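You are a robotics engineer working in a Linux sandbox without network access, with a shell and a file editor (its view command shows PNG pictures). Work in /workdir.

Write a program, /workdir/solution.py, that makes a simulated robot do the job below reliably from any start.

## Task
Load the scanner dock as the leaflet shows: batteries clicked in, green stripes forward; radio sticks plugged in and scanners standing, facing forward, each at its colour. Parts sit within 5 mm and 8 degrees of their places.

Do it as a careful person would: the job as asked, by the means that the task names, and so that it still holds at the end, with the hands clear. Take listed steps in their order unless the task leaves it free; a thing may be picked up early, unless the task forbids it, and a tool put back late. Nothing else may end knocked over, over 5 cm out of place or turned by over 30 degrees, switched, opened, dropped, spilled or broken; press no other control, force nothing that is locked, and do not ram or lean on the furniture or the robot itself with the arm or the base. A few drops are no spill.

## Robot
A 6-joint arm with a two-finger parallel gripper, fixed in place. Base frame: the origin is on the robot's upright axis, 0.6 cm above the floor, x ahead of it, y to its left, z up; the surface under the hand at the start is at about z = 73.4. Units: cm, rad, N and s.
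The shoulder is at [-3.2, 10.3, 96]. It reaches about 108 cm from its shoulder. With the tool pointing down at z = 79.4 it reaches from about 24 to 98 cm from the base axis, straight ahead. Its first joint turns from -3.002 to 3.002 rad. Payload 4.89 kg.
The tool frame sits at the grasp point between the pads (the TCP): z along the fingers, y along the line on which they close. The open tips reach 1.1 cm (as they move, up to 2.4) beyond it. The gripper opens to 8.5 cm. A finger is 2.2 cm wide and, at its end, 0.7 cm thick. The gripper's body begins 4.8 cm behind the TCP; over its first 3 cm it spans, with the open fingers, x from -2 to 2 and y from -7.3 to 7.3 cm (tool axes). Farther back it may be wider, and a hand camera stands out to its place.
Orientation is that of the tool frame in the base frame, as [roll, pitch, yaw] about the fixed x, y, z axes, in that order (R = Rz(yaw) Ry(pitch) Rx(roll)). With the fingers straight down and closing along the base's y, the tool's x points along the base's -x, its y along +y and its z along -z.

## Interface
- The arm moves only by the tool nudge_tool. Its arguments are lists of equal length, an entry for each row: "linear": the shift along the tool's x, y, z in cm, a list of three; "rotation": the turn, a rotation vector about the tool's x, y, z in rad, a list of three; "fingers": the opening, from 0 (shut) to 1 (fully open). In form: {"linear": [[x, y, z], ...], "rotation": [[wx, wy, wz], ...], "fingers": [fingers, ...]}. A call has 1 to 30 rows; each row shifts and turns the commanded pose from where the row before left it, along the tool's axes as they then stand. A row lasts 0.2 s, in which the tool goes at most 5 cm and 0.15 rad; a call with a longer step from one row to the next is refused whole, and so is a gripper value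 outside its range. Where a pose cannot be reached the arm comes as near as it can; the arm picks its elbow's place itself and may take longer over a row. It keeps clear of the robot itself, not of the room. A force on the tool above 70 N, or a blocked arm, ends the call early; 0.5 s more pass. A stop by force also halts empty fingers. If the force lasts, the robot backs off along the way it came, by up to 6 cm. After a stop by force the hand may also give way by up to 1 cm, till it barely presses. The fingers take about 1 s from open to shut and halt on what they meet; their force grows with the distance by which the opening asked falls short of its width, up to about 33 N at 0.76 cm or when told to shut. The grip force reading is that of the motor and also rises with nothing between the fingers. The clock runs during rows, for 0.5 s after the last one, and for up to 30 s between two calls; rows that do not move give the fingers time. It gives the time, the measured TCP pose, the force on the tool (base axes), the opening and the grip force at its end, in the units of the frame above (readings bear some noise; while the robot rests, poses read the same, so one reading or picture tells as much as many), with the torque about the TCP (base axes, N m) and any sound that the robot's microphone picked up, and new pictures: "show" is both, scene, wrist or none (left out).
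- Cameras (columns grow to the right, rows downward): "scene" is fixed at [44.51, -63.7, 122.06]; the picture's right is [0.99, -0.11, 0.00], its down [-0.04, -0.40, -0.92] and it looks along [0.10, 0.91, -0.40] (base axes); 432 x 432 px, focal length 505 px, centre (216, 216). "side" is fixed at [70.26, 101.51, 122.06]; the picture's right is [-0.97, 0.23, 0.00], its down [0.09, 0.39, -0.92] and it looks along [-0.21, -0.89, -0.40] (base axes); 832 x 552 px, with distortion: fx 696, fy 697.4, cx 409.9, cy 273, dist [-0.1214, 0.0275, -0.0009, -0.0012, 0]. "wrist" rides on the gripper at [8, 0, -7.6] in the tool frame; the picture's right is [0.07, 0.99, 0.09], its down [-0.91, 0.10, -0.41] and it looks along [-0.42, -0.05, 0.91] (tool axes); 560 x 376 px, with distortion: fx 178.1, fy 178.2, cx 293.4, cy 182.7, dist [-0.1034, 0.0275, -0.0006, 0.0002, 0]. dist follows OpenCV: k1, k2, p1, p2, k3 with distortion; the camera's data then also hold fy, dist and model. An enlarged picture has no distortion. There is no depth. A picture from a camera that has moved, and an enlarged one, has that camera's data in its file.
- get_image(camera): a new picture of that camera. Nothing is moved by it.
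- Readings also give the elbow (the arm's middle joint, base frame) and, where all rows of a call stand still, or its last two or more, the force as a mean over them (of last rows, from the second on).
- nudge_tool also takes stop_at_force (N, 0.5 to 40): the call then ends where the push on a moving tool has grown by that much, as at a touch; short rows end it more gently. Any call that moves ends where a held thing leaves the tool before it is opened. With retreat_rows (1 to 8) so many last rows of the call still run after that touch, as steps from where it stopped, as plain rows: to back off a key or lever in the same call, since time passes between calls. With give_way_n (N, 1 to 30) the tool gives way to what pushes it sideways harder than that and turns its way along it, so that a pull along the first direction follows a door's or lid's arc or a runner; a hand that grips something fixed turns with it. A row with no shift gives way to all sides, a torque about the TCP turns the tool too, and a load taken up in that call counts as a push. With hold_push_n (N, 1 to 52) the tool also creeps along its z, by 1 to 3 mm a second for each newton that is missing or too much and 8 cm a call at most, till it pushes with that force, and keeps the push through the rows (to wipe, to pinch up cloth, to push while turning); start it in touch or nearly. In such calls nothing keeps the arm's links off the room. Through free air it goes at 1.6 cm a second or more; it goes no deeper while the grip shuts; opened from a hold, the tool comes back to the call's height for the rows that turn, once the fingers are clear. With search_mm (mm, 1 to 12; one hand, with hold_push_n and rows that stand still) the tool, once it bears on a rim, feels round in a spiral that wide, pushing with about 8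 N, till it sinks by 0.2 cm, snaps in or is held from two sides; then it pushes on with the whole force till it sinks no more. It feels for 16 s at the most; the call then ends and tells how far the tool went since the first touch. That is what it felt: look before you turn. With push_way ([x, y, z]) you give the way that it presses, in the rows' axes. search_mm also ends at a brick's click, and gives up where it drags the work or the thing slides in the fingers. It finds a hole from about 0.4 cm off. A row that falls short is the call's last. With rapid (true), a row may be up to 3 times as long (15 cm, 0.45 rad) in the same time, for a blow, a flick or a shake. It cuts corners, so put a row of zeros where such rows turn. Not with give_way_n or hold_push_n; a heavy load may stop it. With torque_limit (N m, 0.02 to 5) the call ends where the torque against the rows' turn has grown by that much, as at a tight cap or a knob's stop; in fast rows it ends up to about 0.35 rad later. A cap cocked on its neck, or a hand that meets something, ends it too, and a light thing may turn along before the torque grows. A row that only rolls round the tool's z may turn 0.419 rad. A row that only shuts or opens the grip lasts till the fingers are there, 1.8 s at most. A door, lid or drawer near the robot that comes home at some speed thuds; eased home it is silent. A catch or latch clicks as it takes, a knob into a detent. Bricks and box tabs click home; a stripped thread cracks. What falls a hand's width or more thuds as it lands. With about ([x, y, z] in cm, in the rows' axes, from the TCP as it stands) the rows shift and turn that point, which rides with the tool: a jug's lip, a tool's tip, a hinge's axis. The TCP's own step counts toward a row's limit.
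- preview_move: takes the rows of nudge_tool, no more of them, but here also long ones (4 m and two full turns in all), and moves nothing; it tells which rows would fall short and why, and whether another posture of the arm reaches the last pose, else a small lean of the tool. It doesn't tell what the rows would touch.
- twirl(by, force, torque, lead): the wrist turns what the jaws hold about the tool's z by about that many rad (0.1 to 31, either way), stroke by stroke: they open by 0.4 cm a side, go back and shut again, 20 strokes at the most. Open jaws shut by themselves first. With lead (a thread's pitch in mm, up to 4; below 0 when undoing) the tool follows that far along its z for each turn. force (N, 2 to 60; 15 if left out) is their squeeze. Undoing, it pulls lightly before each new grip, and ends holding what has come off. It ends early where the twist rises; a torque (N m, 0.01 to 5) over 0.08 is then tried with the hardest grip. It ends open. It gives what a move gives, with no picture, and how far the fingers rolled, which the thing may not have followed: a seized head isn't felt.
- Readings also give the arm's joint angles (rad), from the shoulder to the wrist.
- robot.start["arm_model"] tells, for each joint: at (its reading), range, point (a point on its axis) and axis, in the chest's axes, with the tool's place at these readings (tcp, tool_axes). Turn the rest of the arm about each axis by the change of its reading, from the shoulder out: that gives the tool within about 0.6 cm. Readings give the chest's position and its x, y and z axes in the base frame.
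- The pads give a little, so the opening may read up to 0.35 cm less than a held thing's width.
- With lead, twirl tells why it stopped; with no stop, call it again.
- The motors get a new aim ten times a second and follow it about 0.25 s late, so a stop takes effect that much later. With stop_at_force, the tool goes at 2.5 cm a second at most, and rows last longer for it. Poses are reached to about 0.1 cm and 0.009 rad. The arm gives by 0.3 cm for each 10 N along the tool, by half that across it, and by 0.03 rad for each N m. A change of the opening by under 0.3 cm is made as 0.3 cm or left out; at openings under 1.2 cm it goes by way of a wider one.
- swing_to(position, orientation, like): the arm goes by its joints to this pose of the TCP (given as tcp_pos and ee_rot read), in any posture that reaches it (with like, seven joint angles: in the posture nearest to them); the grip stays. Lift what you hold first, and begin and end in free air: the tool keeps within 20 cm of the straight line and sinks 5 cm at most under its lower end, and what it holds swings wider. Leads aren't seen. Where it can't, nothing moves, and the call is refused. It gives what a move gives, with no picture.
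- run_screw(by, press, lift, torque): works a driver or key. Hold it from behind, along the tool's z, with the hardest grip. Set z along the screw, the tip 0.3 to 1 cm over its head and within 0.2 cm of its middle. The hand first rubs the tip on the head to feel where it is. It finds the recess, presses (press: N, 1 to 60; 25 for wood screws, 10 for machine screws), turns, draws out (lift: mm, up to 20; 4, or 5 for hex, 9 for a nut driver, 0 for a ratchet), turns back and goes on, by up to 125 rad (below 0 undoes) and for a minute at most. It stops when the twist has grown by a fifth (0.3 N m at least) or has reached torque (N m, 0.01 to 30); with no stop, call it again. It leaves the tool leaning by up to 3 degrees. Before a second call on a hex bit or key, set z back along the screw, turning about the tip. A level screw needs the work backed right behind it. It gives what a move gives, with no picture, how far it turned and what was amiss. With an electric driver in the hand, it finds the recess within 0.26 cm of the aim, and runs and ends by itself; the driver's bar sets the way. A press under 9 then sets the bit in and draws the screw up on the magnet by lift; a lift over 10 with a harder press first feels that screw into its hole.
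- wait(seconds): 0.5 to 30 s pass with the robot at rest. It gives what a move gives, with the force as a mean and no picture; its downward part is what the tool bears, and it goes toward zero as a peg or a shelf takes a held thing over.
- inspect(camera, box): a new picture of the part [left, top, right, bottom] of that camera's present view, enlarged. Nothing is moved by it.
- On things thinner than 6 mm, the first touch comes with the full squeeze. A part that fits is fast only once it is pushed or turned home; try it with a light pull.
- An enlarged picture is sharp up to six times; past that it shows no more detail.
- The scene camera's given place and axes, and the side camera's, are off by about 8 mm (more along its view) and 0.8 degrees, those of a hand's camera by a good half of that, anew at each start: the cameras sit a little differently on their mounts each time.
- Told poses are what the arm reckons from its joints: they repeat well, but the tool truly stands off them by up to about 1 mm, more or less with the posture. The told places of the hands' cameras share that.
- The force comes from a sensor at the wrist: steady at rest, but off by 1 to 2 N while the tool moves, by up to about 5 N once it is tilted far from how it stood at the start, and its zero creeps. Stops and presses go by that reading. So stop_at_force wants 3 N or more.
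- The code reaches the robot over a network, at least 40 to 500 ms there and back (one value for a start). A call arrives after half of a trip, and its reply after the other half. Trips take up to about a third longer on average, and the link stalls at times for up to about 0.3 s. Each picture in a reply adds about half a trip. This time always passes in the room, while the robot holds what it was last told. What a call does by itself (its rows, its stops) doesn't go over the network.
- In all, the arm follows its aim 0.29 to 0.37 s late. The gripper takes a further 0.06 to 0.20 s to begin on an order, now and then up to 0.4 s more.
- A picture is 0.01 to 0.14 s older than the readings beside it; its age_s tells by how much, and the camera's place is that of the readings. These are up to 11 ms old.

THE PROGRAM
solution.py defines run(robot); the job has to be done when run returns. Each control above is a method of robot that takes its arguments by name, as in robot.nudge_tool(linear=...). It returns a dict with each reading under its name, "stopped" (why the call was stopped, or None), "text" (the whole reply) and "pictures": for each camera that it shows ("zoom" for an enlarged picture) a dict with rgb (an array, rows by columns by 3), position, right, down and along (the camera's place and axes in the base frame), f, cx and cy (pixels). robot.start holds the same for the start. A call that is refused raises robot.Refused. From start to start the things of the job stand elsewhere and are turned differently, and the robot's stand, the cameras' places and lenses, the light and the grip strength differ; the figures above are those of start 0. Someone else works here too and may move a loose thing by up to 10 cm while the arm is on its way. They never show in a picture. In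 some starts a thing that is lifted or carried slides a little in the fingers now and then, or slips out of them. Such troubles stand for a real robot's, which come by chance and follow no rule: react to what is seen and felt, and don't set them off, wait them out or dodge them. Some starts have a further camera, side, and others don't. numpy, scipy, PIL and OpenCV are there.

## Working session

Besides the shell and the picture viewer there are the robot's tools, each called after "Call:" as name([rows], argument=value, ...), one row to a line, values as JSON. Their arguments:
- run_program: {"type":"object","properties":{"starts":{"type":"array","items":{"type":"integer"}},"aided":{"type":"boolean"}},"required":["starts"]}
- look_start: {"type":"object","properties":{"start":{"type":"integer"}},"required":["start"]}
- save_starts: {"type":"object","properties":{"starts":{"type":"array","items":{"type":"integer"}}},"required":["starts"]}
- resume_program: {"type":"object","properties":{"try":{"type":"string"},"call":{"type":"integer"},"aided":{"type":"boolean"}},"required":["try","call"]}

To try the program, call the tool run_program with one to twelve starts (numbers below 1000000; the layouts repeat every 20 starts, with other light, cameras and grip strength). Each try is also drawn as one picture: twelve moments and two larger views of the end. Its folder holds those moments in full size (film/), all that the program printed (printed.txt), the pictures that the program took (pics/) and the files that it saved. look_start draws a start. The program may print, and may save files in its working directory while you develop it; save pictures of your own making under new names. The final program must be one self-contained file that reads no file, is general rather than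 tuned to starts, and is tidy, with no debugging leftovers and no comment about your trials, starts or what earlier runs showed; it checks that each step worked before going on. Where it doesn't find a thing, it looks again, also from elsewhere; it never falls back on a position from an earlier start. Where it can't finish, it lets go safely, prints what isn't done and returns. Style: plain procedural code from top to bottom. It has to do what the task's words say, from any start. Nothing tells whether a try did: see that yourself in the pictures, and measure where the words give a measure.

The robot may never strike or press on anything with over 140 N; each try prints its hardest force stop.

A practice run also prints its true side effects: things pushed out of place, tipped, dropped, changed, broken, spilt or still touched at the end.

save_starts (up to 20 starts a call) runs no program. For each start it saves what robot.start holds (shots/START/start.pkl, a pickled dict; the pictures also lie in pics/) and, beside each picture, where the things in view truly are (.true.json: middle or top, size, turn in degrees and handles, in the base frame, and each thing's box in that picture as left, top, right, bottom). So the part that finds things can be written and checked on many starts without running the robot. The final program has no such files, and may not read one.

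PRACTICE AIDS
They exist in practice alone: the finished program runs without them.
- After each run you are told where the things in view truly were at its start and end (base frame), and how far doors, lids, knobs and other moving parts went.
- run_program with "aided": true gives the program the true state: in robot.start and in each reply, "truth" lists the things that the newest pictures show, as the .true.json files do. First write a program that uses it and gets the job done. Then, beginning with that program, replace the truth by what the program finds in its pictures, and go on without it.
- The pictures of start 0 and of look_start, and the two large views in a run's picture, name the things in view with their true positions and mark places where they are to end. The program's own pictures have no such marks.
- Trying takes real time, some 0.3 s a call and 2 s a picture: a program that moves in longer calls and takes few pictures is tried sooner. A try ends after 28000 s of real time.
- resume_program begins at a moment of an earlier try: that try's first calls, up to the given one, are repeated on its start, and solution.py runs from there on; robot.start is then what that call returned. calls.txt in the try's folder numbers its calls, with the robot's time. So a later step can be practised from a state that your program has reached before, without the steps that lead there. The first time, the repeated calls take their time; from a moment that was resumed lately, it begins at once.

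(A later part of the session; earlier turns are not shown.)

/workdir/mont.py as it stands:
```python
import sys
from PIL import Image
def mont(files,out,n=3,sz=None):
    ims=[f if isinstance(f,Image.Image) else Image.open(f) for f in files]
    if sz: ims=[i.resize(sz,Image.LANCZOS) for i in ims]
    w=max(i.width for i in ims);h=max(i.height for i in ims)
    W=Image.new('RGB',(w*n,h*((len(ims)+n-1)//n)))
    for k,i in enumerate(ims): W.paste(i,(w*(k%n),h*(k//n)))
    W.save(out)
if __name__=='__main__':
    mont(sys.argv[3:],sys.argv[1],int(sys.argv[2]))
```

Call:
run_program(starts=[11,12,13,16], aided=true)

```text
start 11: the program ran to its end; ended at 1132 s after 624 calls; force stops 0; side effects: none; picture: runs/024_start11/film.png
truly, at the start (base frame, cm): scanner dock middle [65.2, -43.6, 76.7], turned -123.0 degrees; yellow stocktake scanner middle [88.9, -21.0, 82.0], turned -138.0 degrees; blue stocktake scanner middle [81.7, -27.3, 82.0], turned -138.0 degrees; scanner battery middle [46.0, -60.7, 77.3], turned 54.0 degrees; scanner battery middle [42.8, -65.0, 77.3], turned 56.0 degrees; scanner battery middle [39.6, -69.4, 77.3], turned 54.0 degrees; yellow radio stick middle [35.9, -64.3, 76.5], turned 54.0 degrees; blue radio stick middle [40.0, -58.6, 76.5], turned 54.0 degrees; battery holder middle [40.4, -63.2, 74.7], turned -126.0 degrees
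truly, at the end (base frame, cm): scanner dock middle [65.2, -43.6, 76.7], turned -123.0 degrees; yellow stocktake scanner middle [76.5, 13.0, 75.9], turned -65.0 degrees; blue stocktake scanner middle [58.6, -54.1, 84.6], turned -124.0 degrees; scanner battery middle [70.8, -40.8, 79.9], turned -123.0 degrees; scanner battery middle [65.0, -49.8, 80.0], turned -123.0 degrees; scanner battery middle [67.9, -45.3, 79.9], turned -124.0 degrees; yellow radio stick middle [65.2, -37.0, 78.2], turned 147.0 degrees; blue radio stick middle [59.2, -46.2, 78.2], turned -33.0 degrees; scanner dock leaflet middle [76.6, -63.6, 86.7], turned -137.0 degrees; scanner holder middle [86.7, -25.7, 75.1], turned -138.0 degrees; battery holder middle [39.3, -64.6, 74.7], turned -125.0 degrees
battery 1: DROPPED at [ 52.  -55.9  83.1]
battery 2: DROPPED at [ 66.8 -46.1  85.7]
battery 3: DROPPED at [ 43.  -66.4  85.8]
blue stick: DROPPED at [ 51.8 -51.   85.8]
yellow stick: DROPPED at [ 51.7 -49.5  85.8]
blue scanner: DROPPED at [ 62.8 -52.3  92.5]
yellow scanner: DROPPED at [ 87.5 -24.4  85.8]
found no way to bring the yellow scanner to its seat
Not done: yellow scanner

start 12: the program ran to its end; ended at 1670 s after 871 calls; force stops 0; side effects: wj scanner blue was dropped, not set down; wj battery was dropped, not set down; picture: runs/024_start12/film.png
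truly, at the start (base frame, cm): scanner dock middle [66.9, 11.9, 76.3], turned -91.0 degrees; yellow stocktake scanner middle [64.3, 48.2, 81.6], turned -113.0 degrees; blue stocktake scanner middle [60.6, 39.3, 81.6], turned -113.0 degrees; scanner battery middle [63.7, -10.8, 76.9], turned 91.0 degrees; scanner battery middle [63.7, -16.2, 76.9], turned -89.0 degrees; scanner battery middle [63.8, -21.6, 76.9], turned 91.0 degrees; yellow radio stick middle [57.8, -19.8, 76.1], turned 91.0 degrees; blue radio stick middle [57.7, -12.8, 76.1], turned -87.0 degrees; battery holder middle [60.7, -16.3, 74.3], turned -89.0 degrees; scanner dock leaflet middle [87.9, 16.8, 86.3], turned -96.0 degrees
truly, at the end (base frame, cm): scanner dock middle [66.9, 11.9, 76.3], turned -91.0 degrees; yellow stocktake scanner middle [50.0, 28.9, 76.2], turned 8.0 degrees; blue stocktake scanner middle [66.8, -0.5, 84.2], turned -91.0 degrees; scanner battery middle [70.2, 17.3, 79.5], turned -90.0 degrees; scanner battery middle [70.1, 11.9, 79.5], turned -90.0 degrees; scanner battery middle [70.0, 6.5, 79.5], turned -90.0 degrees; yellow radio stick middle [63.4, 17.4, 77.8], turned 179.0 degrees; blue radio stick middle [64.2, -5.5, 74.0], turned -17.0 degrees; scanner dock leaflet middle [89.7, 16.1, 86.3], turned -92.0 degrees; battery holder middle [61.2, -16.3, 74.3], turned -88.0 degrees; scanner holder middle [64.4, 43.2, 74.7], turned -113.0 degrees
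battery 1: it slipped out of the fingers
battery 2: DROPPED at [70.   6.6 85.1]
battery 2: it is no longer where it was seen
battery 3: DROPPED at [ 64.8 -16.8  85.2]
battery 3: it slipped out of the fingers
blue stick: DROPPED at [60.  -4.7 85.2]
found no way to bring the blue stick to its seat
yellow stick: DROPPED at [61.6  6.1 85.2]
blue scanner: DROPPED at [63.5 31.3 91.9]
yellow scanner: DROPPED at [67.7 35.8 85.3]
yellow scanner: it is no longer where it was seen
yellow scanner: the fingers did not close on it properly
yellow scanner: the fingers did not close on it properly
yellow scanner: the fingers did not close on it properly
yellow scanner: the fingers did not close on it properly
yellow scanner: the fingers did not close on it properly
yellow scanner: the fingers did not close on it properly
yellow scanner: the fingers did not close on it properly
yellow scanner: the fingers did not close on it properly
yellow scanner: the fingers did not close on it properly
Not done: blue stick, yellow scanner

start 13: the program ran to its end; ended at 6943 s after 3927 calls; force stops 0; side effects: none; picture: runs/024_start13/film.png
truly, at the start (base frame, cm): scanner dock middle [69.4, -19.3, 77.5], turned -134.0 degrees; yellow stocktake scanner middle [88.6, 8.4, 82.7], turned -114.0 degrees; blue stocktake scanner middle [84.7, -0.4, 82.7], turned -114.0 degrees; scanner battery middle [55.0, -41.4, 78.1], turned 48.0 degrees; scanner battery middle [51.4, -45.5, 78.1], turned -132.0 degrees; scanner battery middle [47.9, -49.5, 78.1], turned 48.0 degrees; yellow radio stick middle [44.6, -44.1, 77.2], turned -135.0 degrees; blue radio stick middle [49.3, -38.9, 77.2], turned 48.0 degrees; battery holder middle [49.2, -43.5, 75.5], turned -132.0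 degrees
truly, at the end (base frame, cm): scanner dock middle [69.4, -19.3, 77.5], turned -134.0 degrees; yellow stocktake scanner middle [74.4, 27.5, 76.7], turned 69.0 degrees; blue stocktake scanner middle [64.9, 3.2, 76.7], turned 15.0 degrees; scanner battery middle [75.5, -17.6, 80.7], turned -134.0 degrees; scanner battery middle [71.8, -21.5, 80.7], turned -135.0 degrees; scanner battery middle [68.0, -25.4, 80.7], turned -134.0 degrees; yellow radio stick middle [54.1, -38.8, 77.3], turned -47.0 degrees; blue radio stick middle [63.1, -20.8, 78.9], turned 136.0 degrees; scanner dock leaflet middle [92.3, -31.7, 87.5], turned -126.0 degrees; battery holder middle [49.5, -43.8, 75.5], turned -132.0 degrees; scanner holder middle [88.5, 3.2, 75.9], turned -114.0 degrees
battery 1: DROPPED at [ 75.6 -17.7  83.8]
battery 2: DROPPED at [ 53.7 -42.5  86.6]
battery 3: DROPPED at [ 63.7 -30.3  86.5]
battery 3: it would not go in
blue stick: DROPPED at [ 54.7 -31.9  86.6]
blue stick: the fingers did not close on it properly
blue stick: it is no longer where it was seen
yellow stick: DROPPED at [ 54.7 -32.   86.6]
yellow stick: the fingers did not close on it properly
yellow stick: it would not go in
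yellow stick: it would not go in
yellow stick: it would not go in
yellow stick: it would not go in
yellow stick: it would not go in
yellow stick: it would not go in
yellow stick: it would not go in
yellow stick: it would not go in
blue scanner: DROPPED at [ 71.9 -18.3  93.1]
blue scanner: lost sight of the dock
blue scanner: lost sight of the dock
blue scanner: lost sight of the dock
blue scanner: lost sight of the dock
blue scanner: lost sight of the dock
blue scanner: lost sight of the dock
blue scanner: lost sight of the dock
blue scanner: lost sight of the dock
blue scanner: lost sight of the dock
blue scanner: lost sight of the dock
yellow scanner: DROPPED at [88.7  4.6 86.6]
yellow scanner: the fingers did not close on it properly
yellow scanner: the fingers did not close on it properly
yellow scanner: the fingers did not close on it properly
yellow scanner: the fingers did not close on it properly
yellow scanner: the fingers did not close on it properly
yellow scanner: the fingers did not close on it properly
yellow scanner: the fingers did not close on it properly
yellow scanner: the fingers did not close on it properly
yellow scanner: the fingers did not close on it properly
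yellow scanner: the fingers did not close on it properly
Not done: blue scanner, yellow scanner, yellow stick

start 16: the program ran to its end; ended at 1496 s after 828 calls; force stops 0; side effects: wj scanner yellow on the floor; wj battery was dropped, not set down; wj scanner yellow was dropped, not set down; picture: runs/024_start16/film.png
truly, at the start (base frame, cm): scanner dock middle [64.5, 23.8, 76.6], turned -127.0 degrees; yellow stocktake scanner middle [67.2, 47.0, 81.8], turned -94.0 degrees; blue stocktake scanner middle [67.8, 56.6, 81.8], turned -94.0 degrees; scanner battery middle [72.4, -3.0, 77.2], turned 98.0 degrees; scanner battery middle [73.2, -8.4, 77.2], turned -82.0 degrees; scanner battery middle [73.9, -13.7, 77.2], turned 98.0 degrees; yellow radio stick middle [67.7, -12.7, 76.3], turned -85.0 degrees; blue radio stick middle [66.8, -5.8, 76.3], turned 98.0 degrees
truly, at the end (base frame, cm): scanner dock middle [64.5, 23.8, 76.6], turned -127.0 degrees; yellow stocktake scanner middle [-3.6, 83.2, 1.8], turned -14.0 degrees; blue stocktake scanner middle [57.2, 13.9, 84.4], turned -127.0 degrees; scanner battery middle [70.3, 26.2, 79.8], turned -127.0 degrees; scanner battery middle [67.1, 21.9, 79.8], turned -127.0 degrees; scanner battery middle [63.8, 17.6, 79.8], turned -126.0 degrees; yellow radio stick middle [64.9, 30.3, 78.0], turned -37.0 degrees; blue radio stick middle [58.3, 21.6, 78.0], turned 143.0 degrees; battery holder middle [70.4, -8.8, 74.6], turned -81.0 degrees; scanner dock leaflet middle [95.1, 13.7, 86.5], turned -91.0 degrees; scanner holder middle [69.5, 51.6, 75.0], turned -94.0 degrees
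battery 1: DROPPED at [71.2 13.9 83. ]
battery 2: DROPPED at [70.2  6.7 85.7]
battery 3: DROPPED at [69.8 -0.6 85.7]
blue stick: DROPPED at [59.5 18.1 85.6]
blue stick: it is no longer where it was seen
yellow stick: DROPPED at [66.6  6.9 85.6]
yellow scanner: DROPPED at [71.1 40.9 92.2]
yellow scanner: it slipped out of the fingers
yellow scanner: the arm did not reach its goal
yellow scanner: the arm did not reach its goal
yellow scanner: the arm did not reach its goal
yellow scanner: the arm did not reach its goal
yellow scanner: the arm did not reach its goal
yellow scanner: the arm did not reach its goal
yellow scanner: the arm did not reach its goal
yellow scanner: the arm did not reach its goal
yellow scanner: the arm did not reach its goal
yellow scanner: the arm did not reach its goal
blue scanner: DROPPED at [68.1 49.1 85.7]
Not done: yellow scanner
```

```bash
cd /workdir; grep -h "slipped\|slid too" runs/*/printed.txt | sort | uniq -c; grep -n "left the tool" runs/*/out.txt | grep '!!!' | cut -c1-120; echo; grep -A12 "yellow scanner: DROPPED" runs/024_start11/out.txt | cut -c1-260; echo; grep -A9 "blue stick: DROPPED" runs/024_start12/out.txt | cut -c1-260; echo;  grep -A18 "yellow scanner: DROPPED" runs/024_start12/out.txt | cut -c1-260
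```

```text
      2 battery 1: it slipped out of the fingers
      3 battery 3: it slipped out of the fingers
      1 blue scanner: it slipped out of the fingers
      1 blue stick: it slipped out of the fingers
      1 yellow scanner: it slipped out of the fingers
runs/017_start15/out.txt:12: 101.1 !!! nudge_tool [72.75, -30.24, 88.3] stopped in row 3: the held thing left the tool; 
runs/017_start15/out.txt:43: 300.2 !!! nudge_tool [55.6, -49.9, 83.84] stopped in row 5: the held thing left the tool; t
runs/023_start10/out.txt:16: 117.5 !!! nudge_tool [63.43, 34.54, 93.11] stopped in row 21: the held thing left the tool;
runs/024_start12/out.txt:11:  74.4 !!! nudge_tool [69.23, 13.75, 88.62] stopped in row 21: the held thing left the tool;
runs/024_start12/out.txt:108: 839.2 !!! nudge_tool [73.3, -34.06, 91.07] stopped in row 3: the held thing left the tool;

 976.0 PRINT yellow scanner: DROPPED at [ 87.5 -24.4  85.8]
 979.5 examine yellow scanner False True pic135 sup[0.14, '..', 0.24] [ 86.07 -22.91  81.37] yaw -136.0 tilt 0.3 ERR [  9.57 -35.91   5.47] yaw -71.0 truetilt 85 seat 17.23 0.226
 986.0 fallen 3 0.46 pic137 sup[0.43, '..', 0.5] ['[ 77.88 -31.74  81.14] yaw 124.1 tilt 91.1 ERR [  1.38 -44.74   5.24] yaw -170.9 truetilt 85'] cpu 275
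1020.2 examine yellow scanner False True pic139 sup[0.29, '..', 0.46] [ 77.88 -31.74  81.14] yaw 124.1 tilt 91.1 ERR [  1.38 -44.74   5.24] yaw -170.9 truetilt 85 seat 13.05 2.375
1020.2 fallen 6 0.52 pic139 sup[0.4, '..', 0.5] ['[ 72.59 -35.38  85.66] yaw -33.7 tilt 157.6 ERR [ -3.91 -48.38   9.76] yaw 31.3 truetilt 85', '[ 76.87 -29.42  80.71] yaw 144.7 tilt 73.2 ERR [  0.37 -42.42   4.81] yaw -150.3 truetilt 85', '[ 70.5  -39.03  83.
1054.8 examine yellow scanner False True pic141 sup[0.28, '..', 0.43] [ 72.59 -35.38  85.66] yaw -33.7 tilt 157.6 ERR [ -3.91 -48.38   9.76] yaw 31.3 truetilt 85 seat 16.93 2.858
1061.2 examine yellow scanner False True pic143 sup[0.27, '..', 0.45] [ 76.87 -29.42  80.71] yaw 144.7 tilt 73.2 ERR [  0.37 -42.42   4.81] yaw -150.3 truetilt 85 seat 12.79 1.956
1068.1 examine yellow scanner False True pic145 sup[0.3, '..', 0.43] [ 70.5  -39.03  83.96] yaw 148.1 tilt 118.4 ERR [ -6.   -52.03   8.06] yaw -146.9 truetilt 85 seat 17.50 2.480
1074.9 fallen 3 0.51 pic147 sup[0.42, '..', 0.55] ['[ 77.16 -36.67  81.12] yaw -123.9 tilt 99.8 ERR [  0.66 -49.67   5.22] yaw -58.9 truetilt 85', '[ 77.73 -35.55  81.24] yaw -107.4 tilt 103.2 ERR [  1.23 -48.55   5.34] yaw -42.4 truetilt 85', '[ 76.59 -31.7  
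1109.4 examine yellow scanner False True pic149 sup[0.33, '..', 0.49] [ 77.16 -36.67  81.12] yaw -123.9 tilt 99.8 ERR [  0.66 -49.67   5.22] yaw -58.9 truetilt 85 seat 13.98 1.741
1114.9 examine yellow scanner False True pic151 sup[0.33, '..', 0.54] [ 77.73 -35.55  81.24] yaw -107.4 tilt 103.2 ERR [  1.23 -48.55   5.34] yaw -42.4 truetilt 85 seat 14.15 1.806
1120.5 examine yellow scanner True True pic153 sup[0.31, '..', 0.81] [ 78.22 -31.5   73.67] yaw 59.1 tilt 102.8 ERR [  1.72 -44.5   -2.23] yaw 124.1 truetilt 85 seat 13.33 1.811
1120.5 PRINT found no way to bring the yellow scanner to its seat

 989.0 PRINT blue stick: DROPPED at [60.  -4.7 85.2]
 994.2 examine blue stick False True pic117 sup[0.2, '..', 0.26] [60.01 -4.79 75.38] yaw -50.5 tilt 1.7 ERR [-4.19  0.71  1.38] yaw -33.5 truetilt 90 seat 11.94 0.873
1000.6 fallen 3 0.72 pic119 sup[0.75, '..', 0.73] ['[64.13 -5.32 73.86] yaw 44.1 tilt 90.7 ERR [-0.07  0.18 -0.14] yaw 61.1 truetilt 90', '[65.15 -5.77 73.63] yaw 141.6 tilt 96.0 ERR [ 0.95 -0.27 -0.37] yaw 158.6 truetilt 90', '[64.59 -5.09 73.73] yaw 52.9 til
1009.8 examine blue stick True True pic121 sup[0.64, '..', 0.65] [64.16 -5.46 73.98] yaw -1.7 tilt 91.0 ERR [-0.04  0.04 -0.02] yaw 15.3 truetilt 90 seat 12.54 1.603
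1009.8 PRINT found no way to bring the blue stick to its seat
1021.5 examine yellow stick True True pic123 sup[0.7, '..', 0.82] [ 58.08 -19.81  76.  ] yaw -88.7 tilt 5.1 ERR [ 0.08 -0.01 -0.1 ] yaw -179.7 truetilt 0 seat 37.69 1.543
1021.5    plan pitch 0 width 1.1 open 3.5 dock [-5.5 -3.6  2.3] [[38.8, 0.9, 0.1, 0.0], [32.6, 0.1, 0.0, 0.0]]
1032.0    picked pic124 sup[0.65] 1.08 [ 0.01 -0.    4.84] [0.2 0. ]
1040.0 PRINT yellow stick: DROPPED at [61.6  6.1 85.2]
1049.9 examine yellow stick False True pic126 sup[0.38, '..', 0.49] [61.64  6.08 75.38] yaw -27.6 tilt 1.6 ERR [-3.26  1.88 -1.82] yaw -23.6 truetilt 90 seat 11.75 0.473

1330.8 PRINT yellow scanner: DROPPED at [67.7 35.8 85.3]
1334.0 examine yellow scanner False True pic169 sup[0.21, '..', 0.28] [65.72 36.28 80.88] yaw -101.4 tilt 0.3 ERR [15.42  7.38  4.68] yaw -110.4 truetilt 68 seat 11.98 0.184
1340.8 fallen 3 0.44 pic171 sup[0.36, '..', 0.44] [] cpu 557
1340.8 fallen 6 0.53 pic171 sup[0.47, '..', 0.53] ['[88.31 15.66 82.32] yaw 135.1 tilt 124.7 ERR [ 38.01 -13.24   6.12] yaw 126.1 truetilt 68', '[86.73 17.09 84.07] yaw 117.2 tilt 145.5 ERR [ 36.43 -11.81   7.87] yaw 108.2 truetilt 68', '[87.4  17.42 83.53] ya
1379.7 examine yellow scanner False True pic173 sup[0.32, '..', 0.32] [88.31 15.66 82.32] yaw 135.1 tilt 124.7 ERR [ 38.01 -13.24   6.12] yaw 126.1 truetilt 68 seat 29.80 2.221
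1387.5 examine yellow scanner False True pic175 sup[0.19, '..', 0.33] [86.73 17.09 84.07] yaw 117.2 tilt 145.5 ERR [ 36.43 -11.81   7.87] yaw 108.2 truetilt 68 seat 27.96 2.562
1396.2 examine yellow scanner False True pic177 sup[0.23, '..', 0.35] [87.4  17.42 83.53] yaw 121.5 tilt 151.7 ERR [ 37.1  -11.48   7.33] yaw 112.5 truetilt 68 seat 27.94 2.686
1406.4 fallen 3 0.61 pic179 sup[0.47, '..', 0.49] ['[50.   27.69 76.22] yaw 9.5 tilt 86.2 ERR [-0.3  -1.21  0.02] yaw 0.5 truetilt 68', '[50.03 29.22 77.8 ] yaw -169.8 tilt 93.2 ERR [-0.27  0.32  1.6 ] yaw -178.8 truetilt 68', '[73.45 24.77 80.43] yaw 139.3 ti
1439.6 examine yellow scanner True True pic181 sup[0.53, '..', 0.54] [50.28 28.39 75.18] yaw 10.1 tilt 84.0 ERR [-0.02 -0.51 -1.02] yaw 1.1 truetilt 68 seat 23.54 2.168
1439.6    plan pitch 45 width 5.4 open 7.8 dock [-12.4   2.2   3.2] [[45.1, -1.9, 0.6, 0.0], [4.8, 0.1, 0.1, 0.0]]
1451.1 PRINT yellow scanner: it is no longer where it was seen
1458.0 examine yellow scanner True True pic184 sup[0.27, '..', 0.84] [50.19 28.94 76.1 ] yaw 9.7 tilt 68.5 ERR [-0.11  0.04 -0.1 ] yaw 0.7 truetilt 68 seat 23.88 2.029
1458.0    plan pitch 45 width 5.4 open 7.8 dock [-12.4   2.2   3.2] [[44.1, -1.7, 0.4, 0.0], [4.8, 0.1, 0.1, 0.0]]
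1474.0 PRINT yellow scanner: the fingers did not close on it properly
1480.8 examine yellow scanner True True pic187 sup[0.73, '..', 0.86] [50.19 28.94 76.12] yaw 9.7 tilt 68.5 ERR [-0.11  0.04 -0.08] yaw 0.7 truetilt 68 seat 23.88 2.030
1480.8    plan pitch 45 width 5.4 open 7.8 dock [-12.4   2.2   3.2] [[44.2, -1.7, 0.4, 0.0], [4.8, 0.1, 0.1, 0.0]]
1496.8 PRINT yellow scanner: the fingers did not close on it properly
1503.4 examine yellow scanner True True pic190 sup[0.73, '..', 0.86] [50.19 28.92 76.15] yaw 9.6 tilt 68.4 ERR [-0.11  0.02 -0.05] yaw 0.6 truetilt 68 seat 23.86 2.028
1503.4    plan pitch 45 width 5.4 open 7.8 dock [-12.4   2.2   3.2] [[44.2, -1.7, 0.4, 0.0], [4.8, 0.1, 0.1, 0.0]]
```

```bash
cd /workdir && python vw.py 024_start12 120:122 121:122 184:185 185:185 187:188 188:188; cp v.png v1.png; python vw.py 024_start11 136:136 137:137 152:154 153:154; grep -n -A22 "yellow scanner: DROPPED" runs/024_start16/out.txt | cut -c1-250
```

```text
154: 809.2 PRINT yellow scanner: DROPPED at [71.1 40.9 92.2]
155- 812.8 examine yellow scanner False True pic117 sup[0.13, '..', 0.31] [69.09 41.53 81.23] yaw -106.8 tilt 0.3 ERR [14.69  3.83  5.43] yaw -135.8 truetilt 86 seat 9.44 0.347
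156- 819.4 fallen 3 0.54 pic119 sup[0.36, '..', 0.5] ['[49.39 32.68 76.97] yaw -105.1 tilt 100.2 ERR [-5.01 -5.02  1.17] yaw -134.1 truetilt 86', '[46.9  33.68 78.99] yaw -159.4 tilt 96.4 ERR [-7.5  -4.02  3.19] yaw 171.6 truetilt 86'] cpu 214
157- 853.8 examine yellow scanner False True pic121 sup[0.14, '..', 0.23] [49.39 32.68 76.97] yaw -105.1 tilt 100.2 ERR [-5.01 -5.02  1.17] yaw -134.1 truetilt 86 seat 27.40 2.687
158- 859.7 examine yellow scanner False True pic123 sup[0.1, '..', 0.16] [46.9  33.68 78.99] yaw -159.4 tilt 96.4 ERR [-7.5  -4.02  3.19] yaw 171.6 truetilt 86 seat 32.80 2.964
159- 859.7 fallen 6 0.53 pic123 sup[0.36, '..', 0.46] ['[47.89 36.51 82.2 ] yaw -95.1 tilt 144.7 ERR [-6.51 -1.19  6.4 ] yaw -124.1 truetilt 86', '[46.66 33.65 79.07] yaw -106.9 tilt 115.6 ERR [-7.74 -4.05  3.27] yaw -135.9 truetilt 86', '[46.52 35.2
160- 892.6 examine yellow scanner False True pic125 sup[0.25, '..', 0.27] [47.89 36.51 82.2 ] yaw -95.1 tilt 144.7 ERR [-6.51 -1.19  6.4 ] yaw -124.1 truetilt 86 seat 34.04 2.638
161- 898.7 examine yellow scanner False True pic127 sup[0.18, '..', 0.27] [46.66 33.65 79.07] yaw -106.9 tilt 115.6 ERR [-7.74 -4.05  3.27] yaw -135.9 truetilt 86 seat 33.30 3.138
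162- 904.3 examine yellow scanner False True pic129 sup[0.13, '..', 0.29] [46.52 35.22 78.59] yaw -138.3 tilt 108.2 ERR [-7.88 -2.48  2.79] yaw -167.3 truetilt 86 seat 34.45 3.039
163- 911.4 fallen 3 0.77 pic131 sup[0.96, '..', 0.96] ['[54.4  37.61 75.79] yaw 31.9 tilt 86.9 ERR [ 0.   -0.09 -0.01] yaw 2.9 truetilt 86', '[43.82 34.34 76.38] yaw -146.7 tilt 92.9 ERR [-10.58  -3.36   0.58] yaw -175.7 truetilt 86', '[54.12 37.63 7
164- 944.8 examine yellow scanner True True pic133 sup[0.89] [54.43 37.59 75.86] yaw 25.5 tilt 86.9 ERR [ 0.03 -0.11  0.06] yaw -3.5 truetilt 86 seat 22.81 2.694
165- 944.8    plan pitch 45 width 3.4 open 5.8 dock [-12.4   2.2   3.2] [[43.6, 0.1, 0.1, 0.0], [34.1, 2.4, 0.5, 0.0]]
166- 955.7    picked pic134 sup[0.93] 3.28 [-3.52 -0.56  7.22] [40.  6.]
167- 955.7    grip pic135 sup[0.77, '..', 0.81] [-3.54 -0.54  7.24] [39.9  5.8] [54.41 37.59 80.84] yaw 33.3 tilt 86.2 ERR [ 0.01 -0.01  0.04] yaw 2.3 truetilt 86
168- 975.1 find dock False [0.09, 0.17] pic137 sup[0.36] 
169- 987.3 find dock False [0.1, 0.18] pic138 sup[] 
170-1007.0       rows {} [43.6, 37.74, 115.57] [-0.3, -1.4, 0.4] 5.77 ['heard: thud, thud, thud, thud'] 
171-1008.6 PRINT yellow scanner: it slipped out of the fingers
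172-1012.1 examine yellow scanner False True pic140 sup[0.0, '..', 0.0] [43.38 34.93 79.07] yaw 45.2 tilt 44.9 ERR [ 46.98 -48.27  77.27] yaw 59.2 truetilt 86 seat 32.41 2.969
173-1019.4 fallen 3 0.26 pic142 sup[0.25, '..', 0.3] [] cpu 504
174-1019.4 fallen 6 0.21 pic142 sup[0.26, '..', 0.31] [] cpu 507
175-1030.1       rows {} [20.16, 22.39, 104.58] [0.2, -1.9, -0.2] 5.77 ["out of reach, approached as far as the arm can: row 5 (row 5: the arm would meet the robot's body; short by 3.6 cm and 0.0 rad)"] 
176-1031.0       rows {} [20.18, 22.38, 104.58] [0.2, -1.4, -0.1] 5.77 ["out of reach, approached as far as the arm can: row 1 (row 1: the arm would meet the robot's body; short by 3.6 cm and 0.0 rad)"] 
```

View /workdir/v1.png

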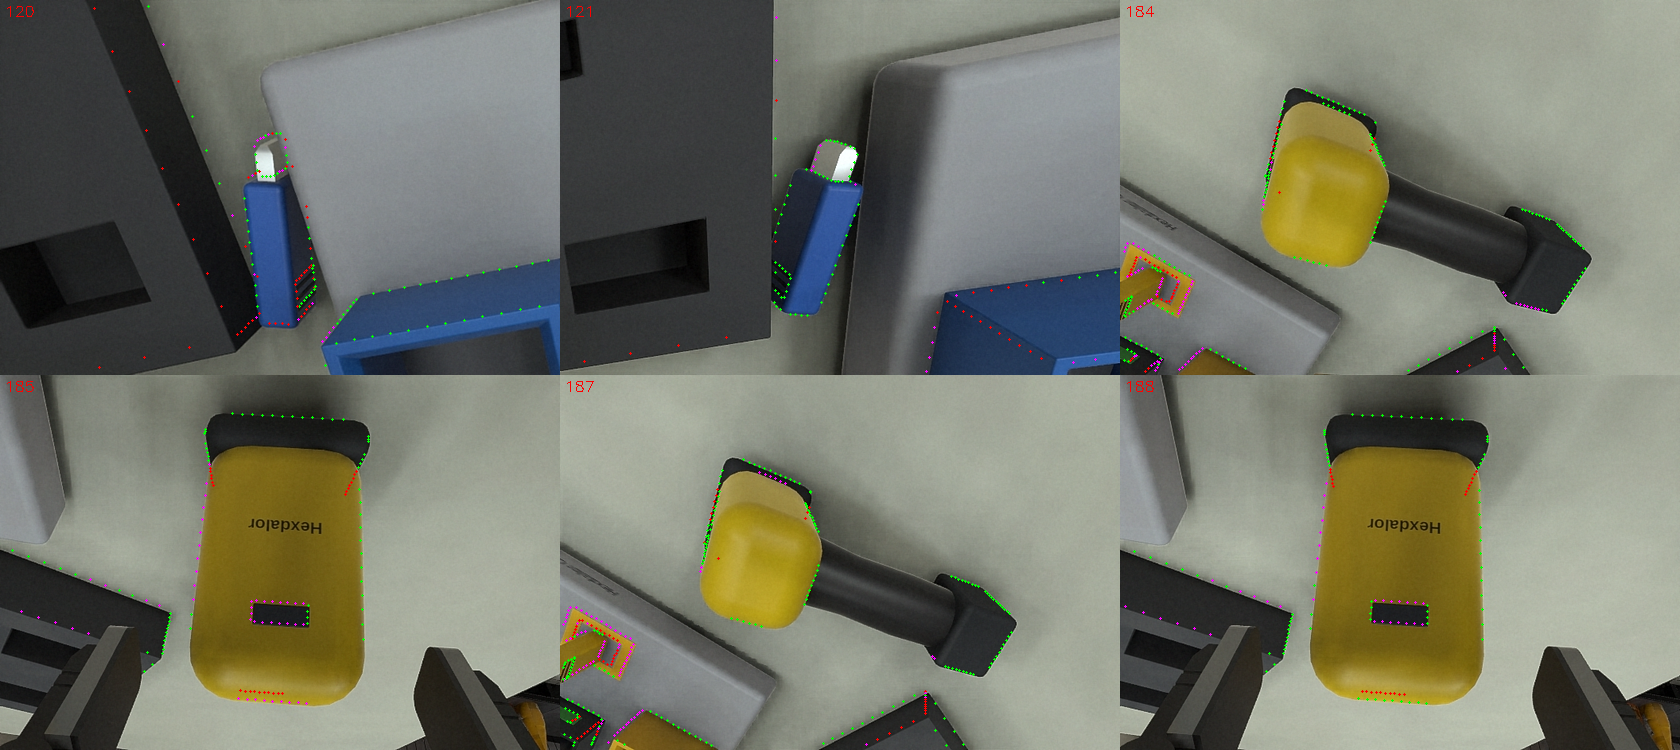

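View /workdir/v.png

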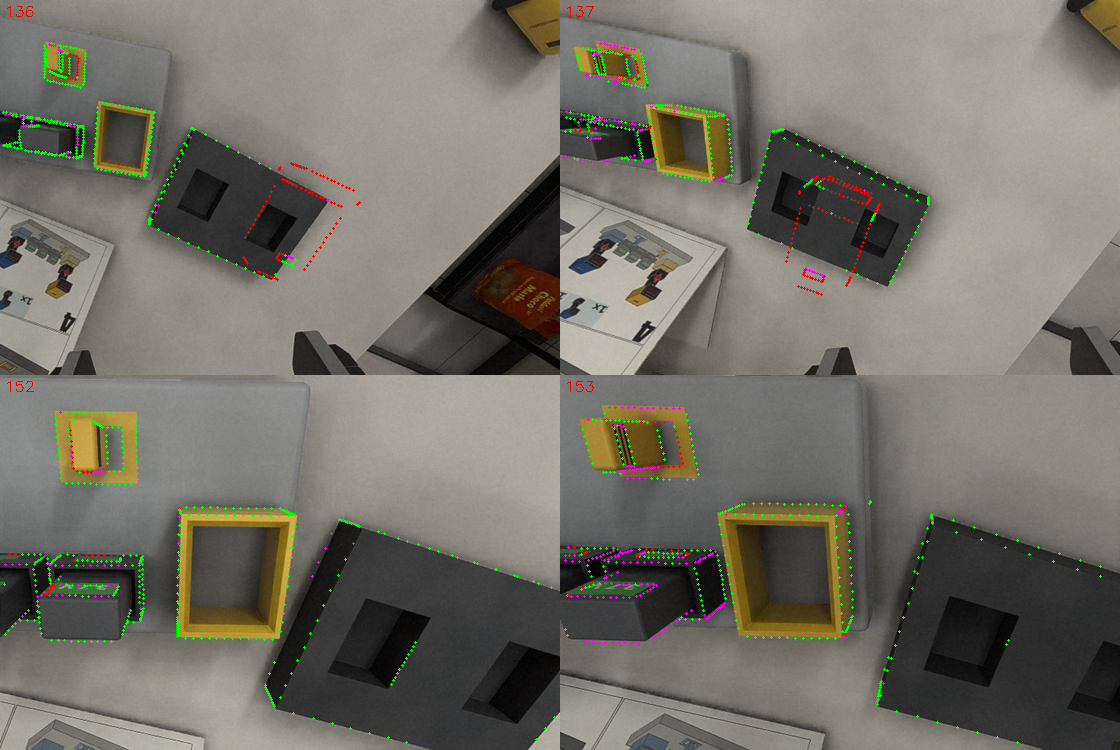

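```bash
cd /workdir && ls runs/024_start12; grep -n "^" runs/024_start12/calls.txt | awk -F: '$1>735 && $1<760' | cut -c1-260; grep -n -A22 "yellow scanner: DROPPED" runs/024_start13/out.txt | cut -c1-200 | tail -12
```

```text
calls.txt
film
film.png
out.txt
pics
printed.txt
solution.py
views.pkl
736:736 1452.0 s nudge_tool
737:737 1453.9 s nudge_tool
738:738 1456.6 s nudge_tool
739:739 1456.7 s inspect
740:740 1458.0 s nudge_tool
741:741 1458.0 s inspect
742:742 1464.0 s nudge_tool
743:743 1465.5 s nudge_tool
744:744 1466.5 s nudge_tool
745:745 1466.6 s inspect
746:746 1469.1 s nudge_tool
747:747 1471.2 s nudge_tool
748:748 1472.5 s nudge_tool
749:749 1474.0 s nudge_tool
750:750 1475.1 s nudge_tool
751:751 1476.8 s nudge_tool
752:752 1479.4 s nudge_tool
753:753 1479.5 s inspect
754:754 1480.8 s nudge_tool
755:755 1480.9 s inspect
756:756 1487.2 s nudge_tool
757:757 1488.7 s nudge_tool
758:758 1489.8 s nudge_tool
759:759 1489.8 s inspect
1162-6751.8 PRINT yellow scanner: the fingers did not close on it properly
1163-6759.0 examine yellow scanner True True pic884 sup[0.77, '..', 0.55] [68.38 18.35 77.22] yaw -101.0 tilt 92.2 ERR [-6.02 -9.15  0.52] yaw -170.0 truetilt 86 seat 34.98 3.023
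1164-6759.0    plan pitch -45 width 3.4 open 5.8 dock [-12.4   2.2   3.2] [[11.0, -0.4, 0.4, 0.0], [4.8, 2.4, 0.6, 0.0]]
1165-6776.9 PRINT yellow scanner: the fingers did not close on it properly
1166-6784.0 examine yellow scanner True True pic887 sup[0.79, '..', 0.6] [68.42 18.32 77.19] yaw -108.1 tilt 92.4 ERR [-5.98 -9.18  0.49] yaw -177.1 truetilt 86 seat 34.94 3.014
1167-6784.0    plan pitch -45 width 3.4 open 5.8 dock [-12.4   2.2   3.2] [[11.0, -0.4, 0.4, 0.0], [4.8, 2.4, 0.6, 0.0]]
1168-6801.7 PRINT yellow scanner: the fingers did not close on it properly
1169-6808.9 examine yellow scanner True True pic890 sup[0.76, '..', 0.6] [68.43 18.32 77.16] yaw -107.9 tilt 92.4 ERR [-5.97 -9.18  0.46] yaw -176.9 truetilt 86 seat 34.94 3.015
1170-6808.9    plan pitch -45 width 3.4 open 5.8 dock [-12.4   2.2   3.2] [[10.9, -0.4, 0.4, 0.0], [4.8, 2.4, 0.6, 0.0]]
1171-6826.8 PRINT yellow scanner: the fingers did not close on it properly
1172-6833.9 examine yellow scanner True True pic893 sup[0.76, '..', 0.61] [68.41 18.32 77.21] yaw -108.2 tilt 92.4 ERR [-5.99 -9.18  0.51] yaw -177.2 truetilt 86 seat 34.94 3.015
1173-6833.9    plan pitch -45 width 3.4 open 5.8 dock [-12.4   2.2   3.2] [[10.9, -0.4, 0.4, 0.0], [4.8, 2.4, 0.6, 0.0]]
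```

```bash
cd /workdir && grep -n -A400 "yellow stick: DROPPED" runs/024_start13/out.txt | grep -v "rows\| grip pic" | cut -c1-230 | head -24;  grep -n -A30 "yellow stick: DROPPED" runs/024_start13/out.txt | grep "rows\| grip pic" | cut -c1-200 | head -8; echo; grep -n -A60 "battery 3: DROPPED" runs/024_start13/out.txt | cut -c1-210 | head -22
```

```text
224:1333.2 PRINT yellow stick: DROPPED at [ 54.7 -32.   86.6]
225-1340.5 examine yellow stick False True pic150 sup[0.23, '..', 0.38] [ 54.7  -32.03  76.56] yaw -100.8 tilt 0.5 ERR [-3.7   2.17  1.86] yaw 16.2 truetilt 90 seat 25.09 0.986
226-1348.5 fallen 3 0.71 pic152 sup[0.78, '..', 0.74] ['[ 58.28 -34.13  74.79] yaw 62.4 tilt 89.4 ERR [-0.12  0.07  0.09] yaw 179.4 truetilt 90', '[ 59.07 -34.47  75.07] yaw -112.3 tilt 80.3 ERR [ 0.67 -0.27  0.37] yaw 4.7 truetil
227-1360.8 examine yellow stick True True pic154 sup[0.74, '..', 0.74] [ 58.34 -34.14  74.75] yaw 63.0 tilt 90.7 ERR [-0.06  0.06  0.05] yaw -180.0 truetilt 90 seat 24.97 1.938
228-1360.8    plan pitch -0 width 4.9 open 6.1 tray [-3.3 -0.   3.2] [[30.1, 1.2, 0.0, 0.0], [31.2, -0.2, 0.0, 0.0]]
229-1384.3 PRINT yellow stick: the fingers did not close on it properly
230-1393.6 examine yellow stick True True pic157 sup[0.75, 0.76] [ 57.95 -33.91  74.74] yaw 62.3 tilt 89.6 ERR [-0.05  0.09  0.04] yaw -179.7 truetilt 90 seat 24.97 1.929
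231-1393.6    plan pitch -0 width 4.9 open 7.3 tray [-3.3 -0.   3.2] [[31.1, 1.3, 0.0, 0.0], [31.2, -0.2, 0.0, 0.0]]
232-1413.8    picked pic158 sup[0.76] 4.89 [ 0.   -2.45  1.91] [ 0.  57.3]
234-1421.4    hover pic159 sup[] [ 49.37 -43.51  75.3 ] yaw -132.4 tilt 0.0 ERR [ 0.07 -0.01 -0.2 ] yaw -0.4 truetilt 0
236-1426.3    inserted False h=0.10
237-1436.8 examine yellow stick True True pic161 sup[0.67, '..', 0.68] [ 53.37 -39.21  77.35] yaw 137.3 tilt 91.1 ERR [0.07 0.09 0.05] yaw 179.3 truetilt 90 seat 33.99 1.590
238-1436.8    plan pitch 60 width 2.0 open 4.4 tray [ 3.5 -3.   0.6] [[28.7, 1.7, 0.5, 0.0], [51.8, 2.8, 0.5, 0.0]]
239-1459.9    picked pic162 sup[0.81] 2.0 [-3.02  0.    4.65] [49.6 -0. ]
241-1470.7    hover pic165 sup[0.93] [ 49.22 -43.42  75.32] yaw -132.4 tilt 0.0 ERR [-0.08  0.08 -0.18] yaw -0.4 truetilt 0
252-1504.2    hover pic171 sup[0.93] [ 49.25 -43.41  75.32] yaw -132.4 tilt 0.0 ERR [-0.05  0.09 -0.18] yaw -0.4 truetilt 0
263-1538.3    hover pic177 sup[0.91] [ 49.25 -43.41  75.33] yaw -132.4 tilt 0.0 ERR [-0.05  0.09 -0.17] yaw -0.4 truetilt 0
274-1572.9    hover pic183 sup[0.93] [ 49.24 -43.41  75.31] yaw -132.4 tilt 0.0 ERR [-0.06  0.09 -0.19] yaw -0.4 truetilt 0
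285-1615.3    hover pic187 sup[] [ 69.43 -19.28  77.41] yaw -134.3 tilt 0.0 ERR [ 0.03  0.02 -0.09] yaw -0.3 truetilt 0
287-1620.5    inserted False h=0.01
288-1624.0 PRINT yellow stick: it would not go in
289-1634.9 examine yellow stick True True pic189 sup[0.66, '..', 0.65] [ 53.51 -39.2   77.37] yaw 137.3 tilt 90.9 ERR [0.01 0.1  0.07] yaw 179.3 truetilt 90 seat 33.91 1.587
290-1634.9    plan pitch 60 width 2.0 open 4.4 tray [ 3.5 -3.   0.6] [[28.5, 1.7, 0.5, 0.0], [52.0, 2.8, 0.5, 0.0]]
291-1657.8    picked pic190 sup[0.81] 2.0 [-3.02 -0.    4.69] [49.6  0. ]
233-1421.4    grip pic159 sup[] [ 0.   -2.45  2.01] [ 0.  57.3] [ 53.24 -39.23  80.  ] yaw 137.8 tilt 90.2 ERR [ 0.04  0.07 -0.1 ] yaw 179.8 truetilt 91
235-1426.3       rows {'stop_at_force': 5} [53.32, -39.24, 79.26] [-0.2, 0.9, 2.0] 4.89 ['TOUCH'] [-0.05  0.05] h=0.10
240-1470.7    grip pic164 sup[0.87] [-3.02  0.    4.65] [49.6 -0. ] [ 44.59 -43.91  82.02] yaw 47.6 tilt 0.2 ERR [-0.11  0.09 -0.08] yaw 179.6 truetilt 1
242-1479.3       rows {'hold_push_n': 6} [42.77, -42.27, 81.22] [-0.9, 1.1, 2.2] 2.0 ["out of reach, approached as far as the arm can: row 1 (row 1: the arm would meet the robot's body; short by 0.0 c
243-1480.4       rows {'hold_push_n': 12} [42.77, -42.3, 81.14] [-0.5, 1.1, 2.1] 2.0 ["out of reach, approached as far as the arm can: row 1 (row 1: the arm would meet the robot's body; short by 0.0 c
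244-1481.7    grip pic166 sup[] [-3.02  0.    4.65] [49.6 -0. ] [ 44.61 -43.99  79.52] yaw 47.6 tilt 0.3 ERR [-0.09  0.11 -0.08] yaw 179.6 truetilt 1
245-1488.3       rows {'hold_push_n': 6} [42.93, -42.43, 81.05] [-0.7, 1.4, 1.8] 2.0 ["out of reach, approached as far as the arm can: row 1 (row 1: the arm would meet the robot's body; short by 0.0 c
246-1489.3       rows {'hold_push_n': 12} [42.93, -42.43, 81.05] [-0.5, 1.4, 1.7] 2.0 ["out of reach, approached as far as the arm can: row 1 (row 1: the arm would meet the robot's body; short by 0.0 

62: 472.6 PRINT battery 3: DROPPED at [ 63.7 -30.3  86.5]
63- 479.7 examine battery 3 False True pic51 sup[0.21, '..', 0.37] [ 63.72 -30.28  77.41] yaw -171.3 tilt 0.5 ERR [ 8.02 -5.68 -0.99] yaw -149.3 truetilt 90 seat 7.31 0.646
64- 485.1 fallen 3 0.57 pic53 sup[0.97, '..', 0.97] ['[ 55.66 -24.5   78.42] yaw 158.0 tilt 89.4 ERR [-0.04  0.1   0.02] yaw -180.0 truetilt 90', '[ 49.26 -47.12  78.23] yaw 158.0 tilt 93.5 ERR [ -6.44 -22.52  
65- 513.1 examine battery 3 True False pic55 sup[0.57, '..', 0.57] [ 55.72 -24.54  78.39] yaw 157.6 tilt 90.0 ERR [ 0.02  0.06 -0.01] yaw 179.6 truetilt 90 seat 13.73 1.887
66- 513.1    plan pitch -45 width 3.6 open 6.0 tray [-5.4  3.   0.6] [[35.5, -1.5, 0.7, 0.0], [45.0, -0.2, 0.2, 0.0]]
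67- 550.2    picked pic56 sup[0.93] 3.59 [ 3.29 -0.    5.5 ] [-40.4   0. ]
68- 565.5    grip pic58 sup[0.88] [ 3.32 -0.    5.54] [-40.4   0. ] [ 55.07 -41.36  82.94] yaw 48.3 tilt 0.4 ERR [-0.03  0.04 -0.06] yaw -178.7 truetilt 180
69- 565.5    hover pic59 sup[0.9] [ 49.24 -43.39  75.33] yaw -132.0 tilt 0.0 ERR [ 0.04  0.11 -0.17] yaw 0.0 truetilt 0
70- 570.6       rows {'stop_at_force': 5} [53.94, -40.33, 83.02] [0.4, 0.7, 1.8] 3.59 ['TOUCH'] [-0.02  0.01] h=2.13
71- 572.3       rows {'hold_push_n': 6} [53.92, -40.32, 83.01] [-0.6, 0.7, 5.3] 3.59 [] [-0.02  0.01] h=2.12
72- 574.0       rows {'hold_push_n': 12} [53.87, -40.31, 82.97] [-1.4, 1.0, 11.4] 3.59 [] [-0.02  0.  ] h=2.09
73- 575.2    grip pic60 sup[] [ 3.32 -0.    5.54] [-40.4   0. ] [ 55.03 -41.37  80.12] yaw 48.3 tilt 0.3 ERR [-0.07  0.13 -0.08] yaw -178.7 truetilt 179
74- 578.1       rows {'stop_at_force': 5} [53.72, -40.29, 83.0] [-0.3, 0.7, 1.3] 3.59 ['TOUCH'] [ 0.13 -0.08] h=2.10
75- 579.8       rows {'hold_push_n': 6} [53.7, -40.28, 83.0] [-0.7, 0.6, 5.6] 3.59 [] [ 0.13 -0.08] h=2.11
76- 581.5       rows {'hold_push_n': 12} [53.72, -40.28, 82.99] [-2.6, 1.4, 12.3] 3.59 [] [ 0.12 -0.06] h=2.10
77- 584.0    grip pic61 sup[] [ 3.32 -0.    5.54] [-40.4   0. ] [ 54.89 -41.33  80.67] yaw 47.8 tilt 0.4 ERR [-0.01  0.07 -0.03] yaw -179.2 truetilt 180
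78- 587.5       rows {'stop_at_force': 5} [54.11, -40.48, 83.02] [-0.5, 1.3, 1.2] 3.59 ['TOUCH'] [-0.17  0.05] h=2.12
79- 589.2       rows {'hold_push_n': 6} [54.09, -40.47, 83.0] [-0.7, 1.2, 5.1] 3.59 [] [-0.17  0.05] h=2.11
80- 590.8       rows {'hold_push_n': 12} [54.08, -40.45, 82.98] [-1.4, 1.1, 11.5] 3.59 [] [-0.19  0.07] h=2.10
81- 592.1    grip pic62 sup[] [ 3.32 -0.    5.54] [-40.4   0. ] [ 55.27 -41.5   80.13] yaw 48.4 tilt 0.2 ERR [-0.03  0.1  -0.07] yaw -178.6 truetilt 179
82- 597.4    grip pic64 sup[0.88] [ 3.32 -0.    5.54] [-40.4   0. ] [ 55.01 -41.32  82.93] yaw 48.3 tilt 0.2 ERR [ 0.01  0.08 -0.07] yaw -178.7 truetilt 179
83- 597.4    hover pic65 sup[0.9] [ 49.23 -43.39  75.33] yaw -132.0 tilt 0.0 ERR [ 0.03  0.11 -0.17] yaw 0.0 truetilt 0
```

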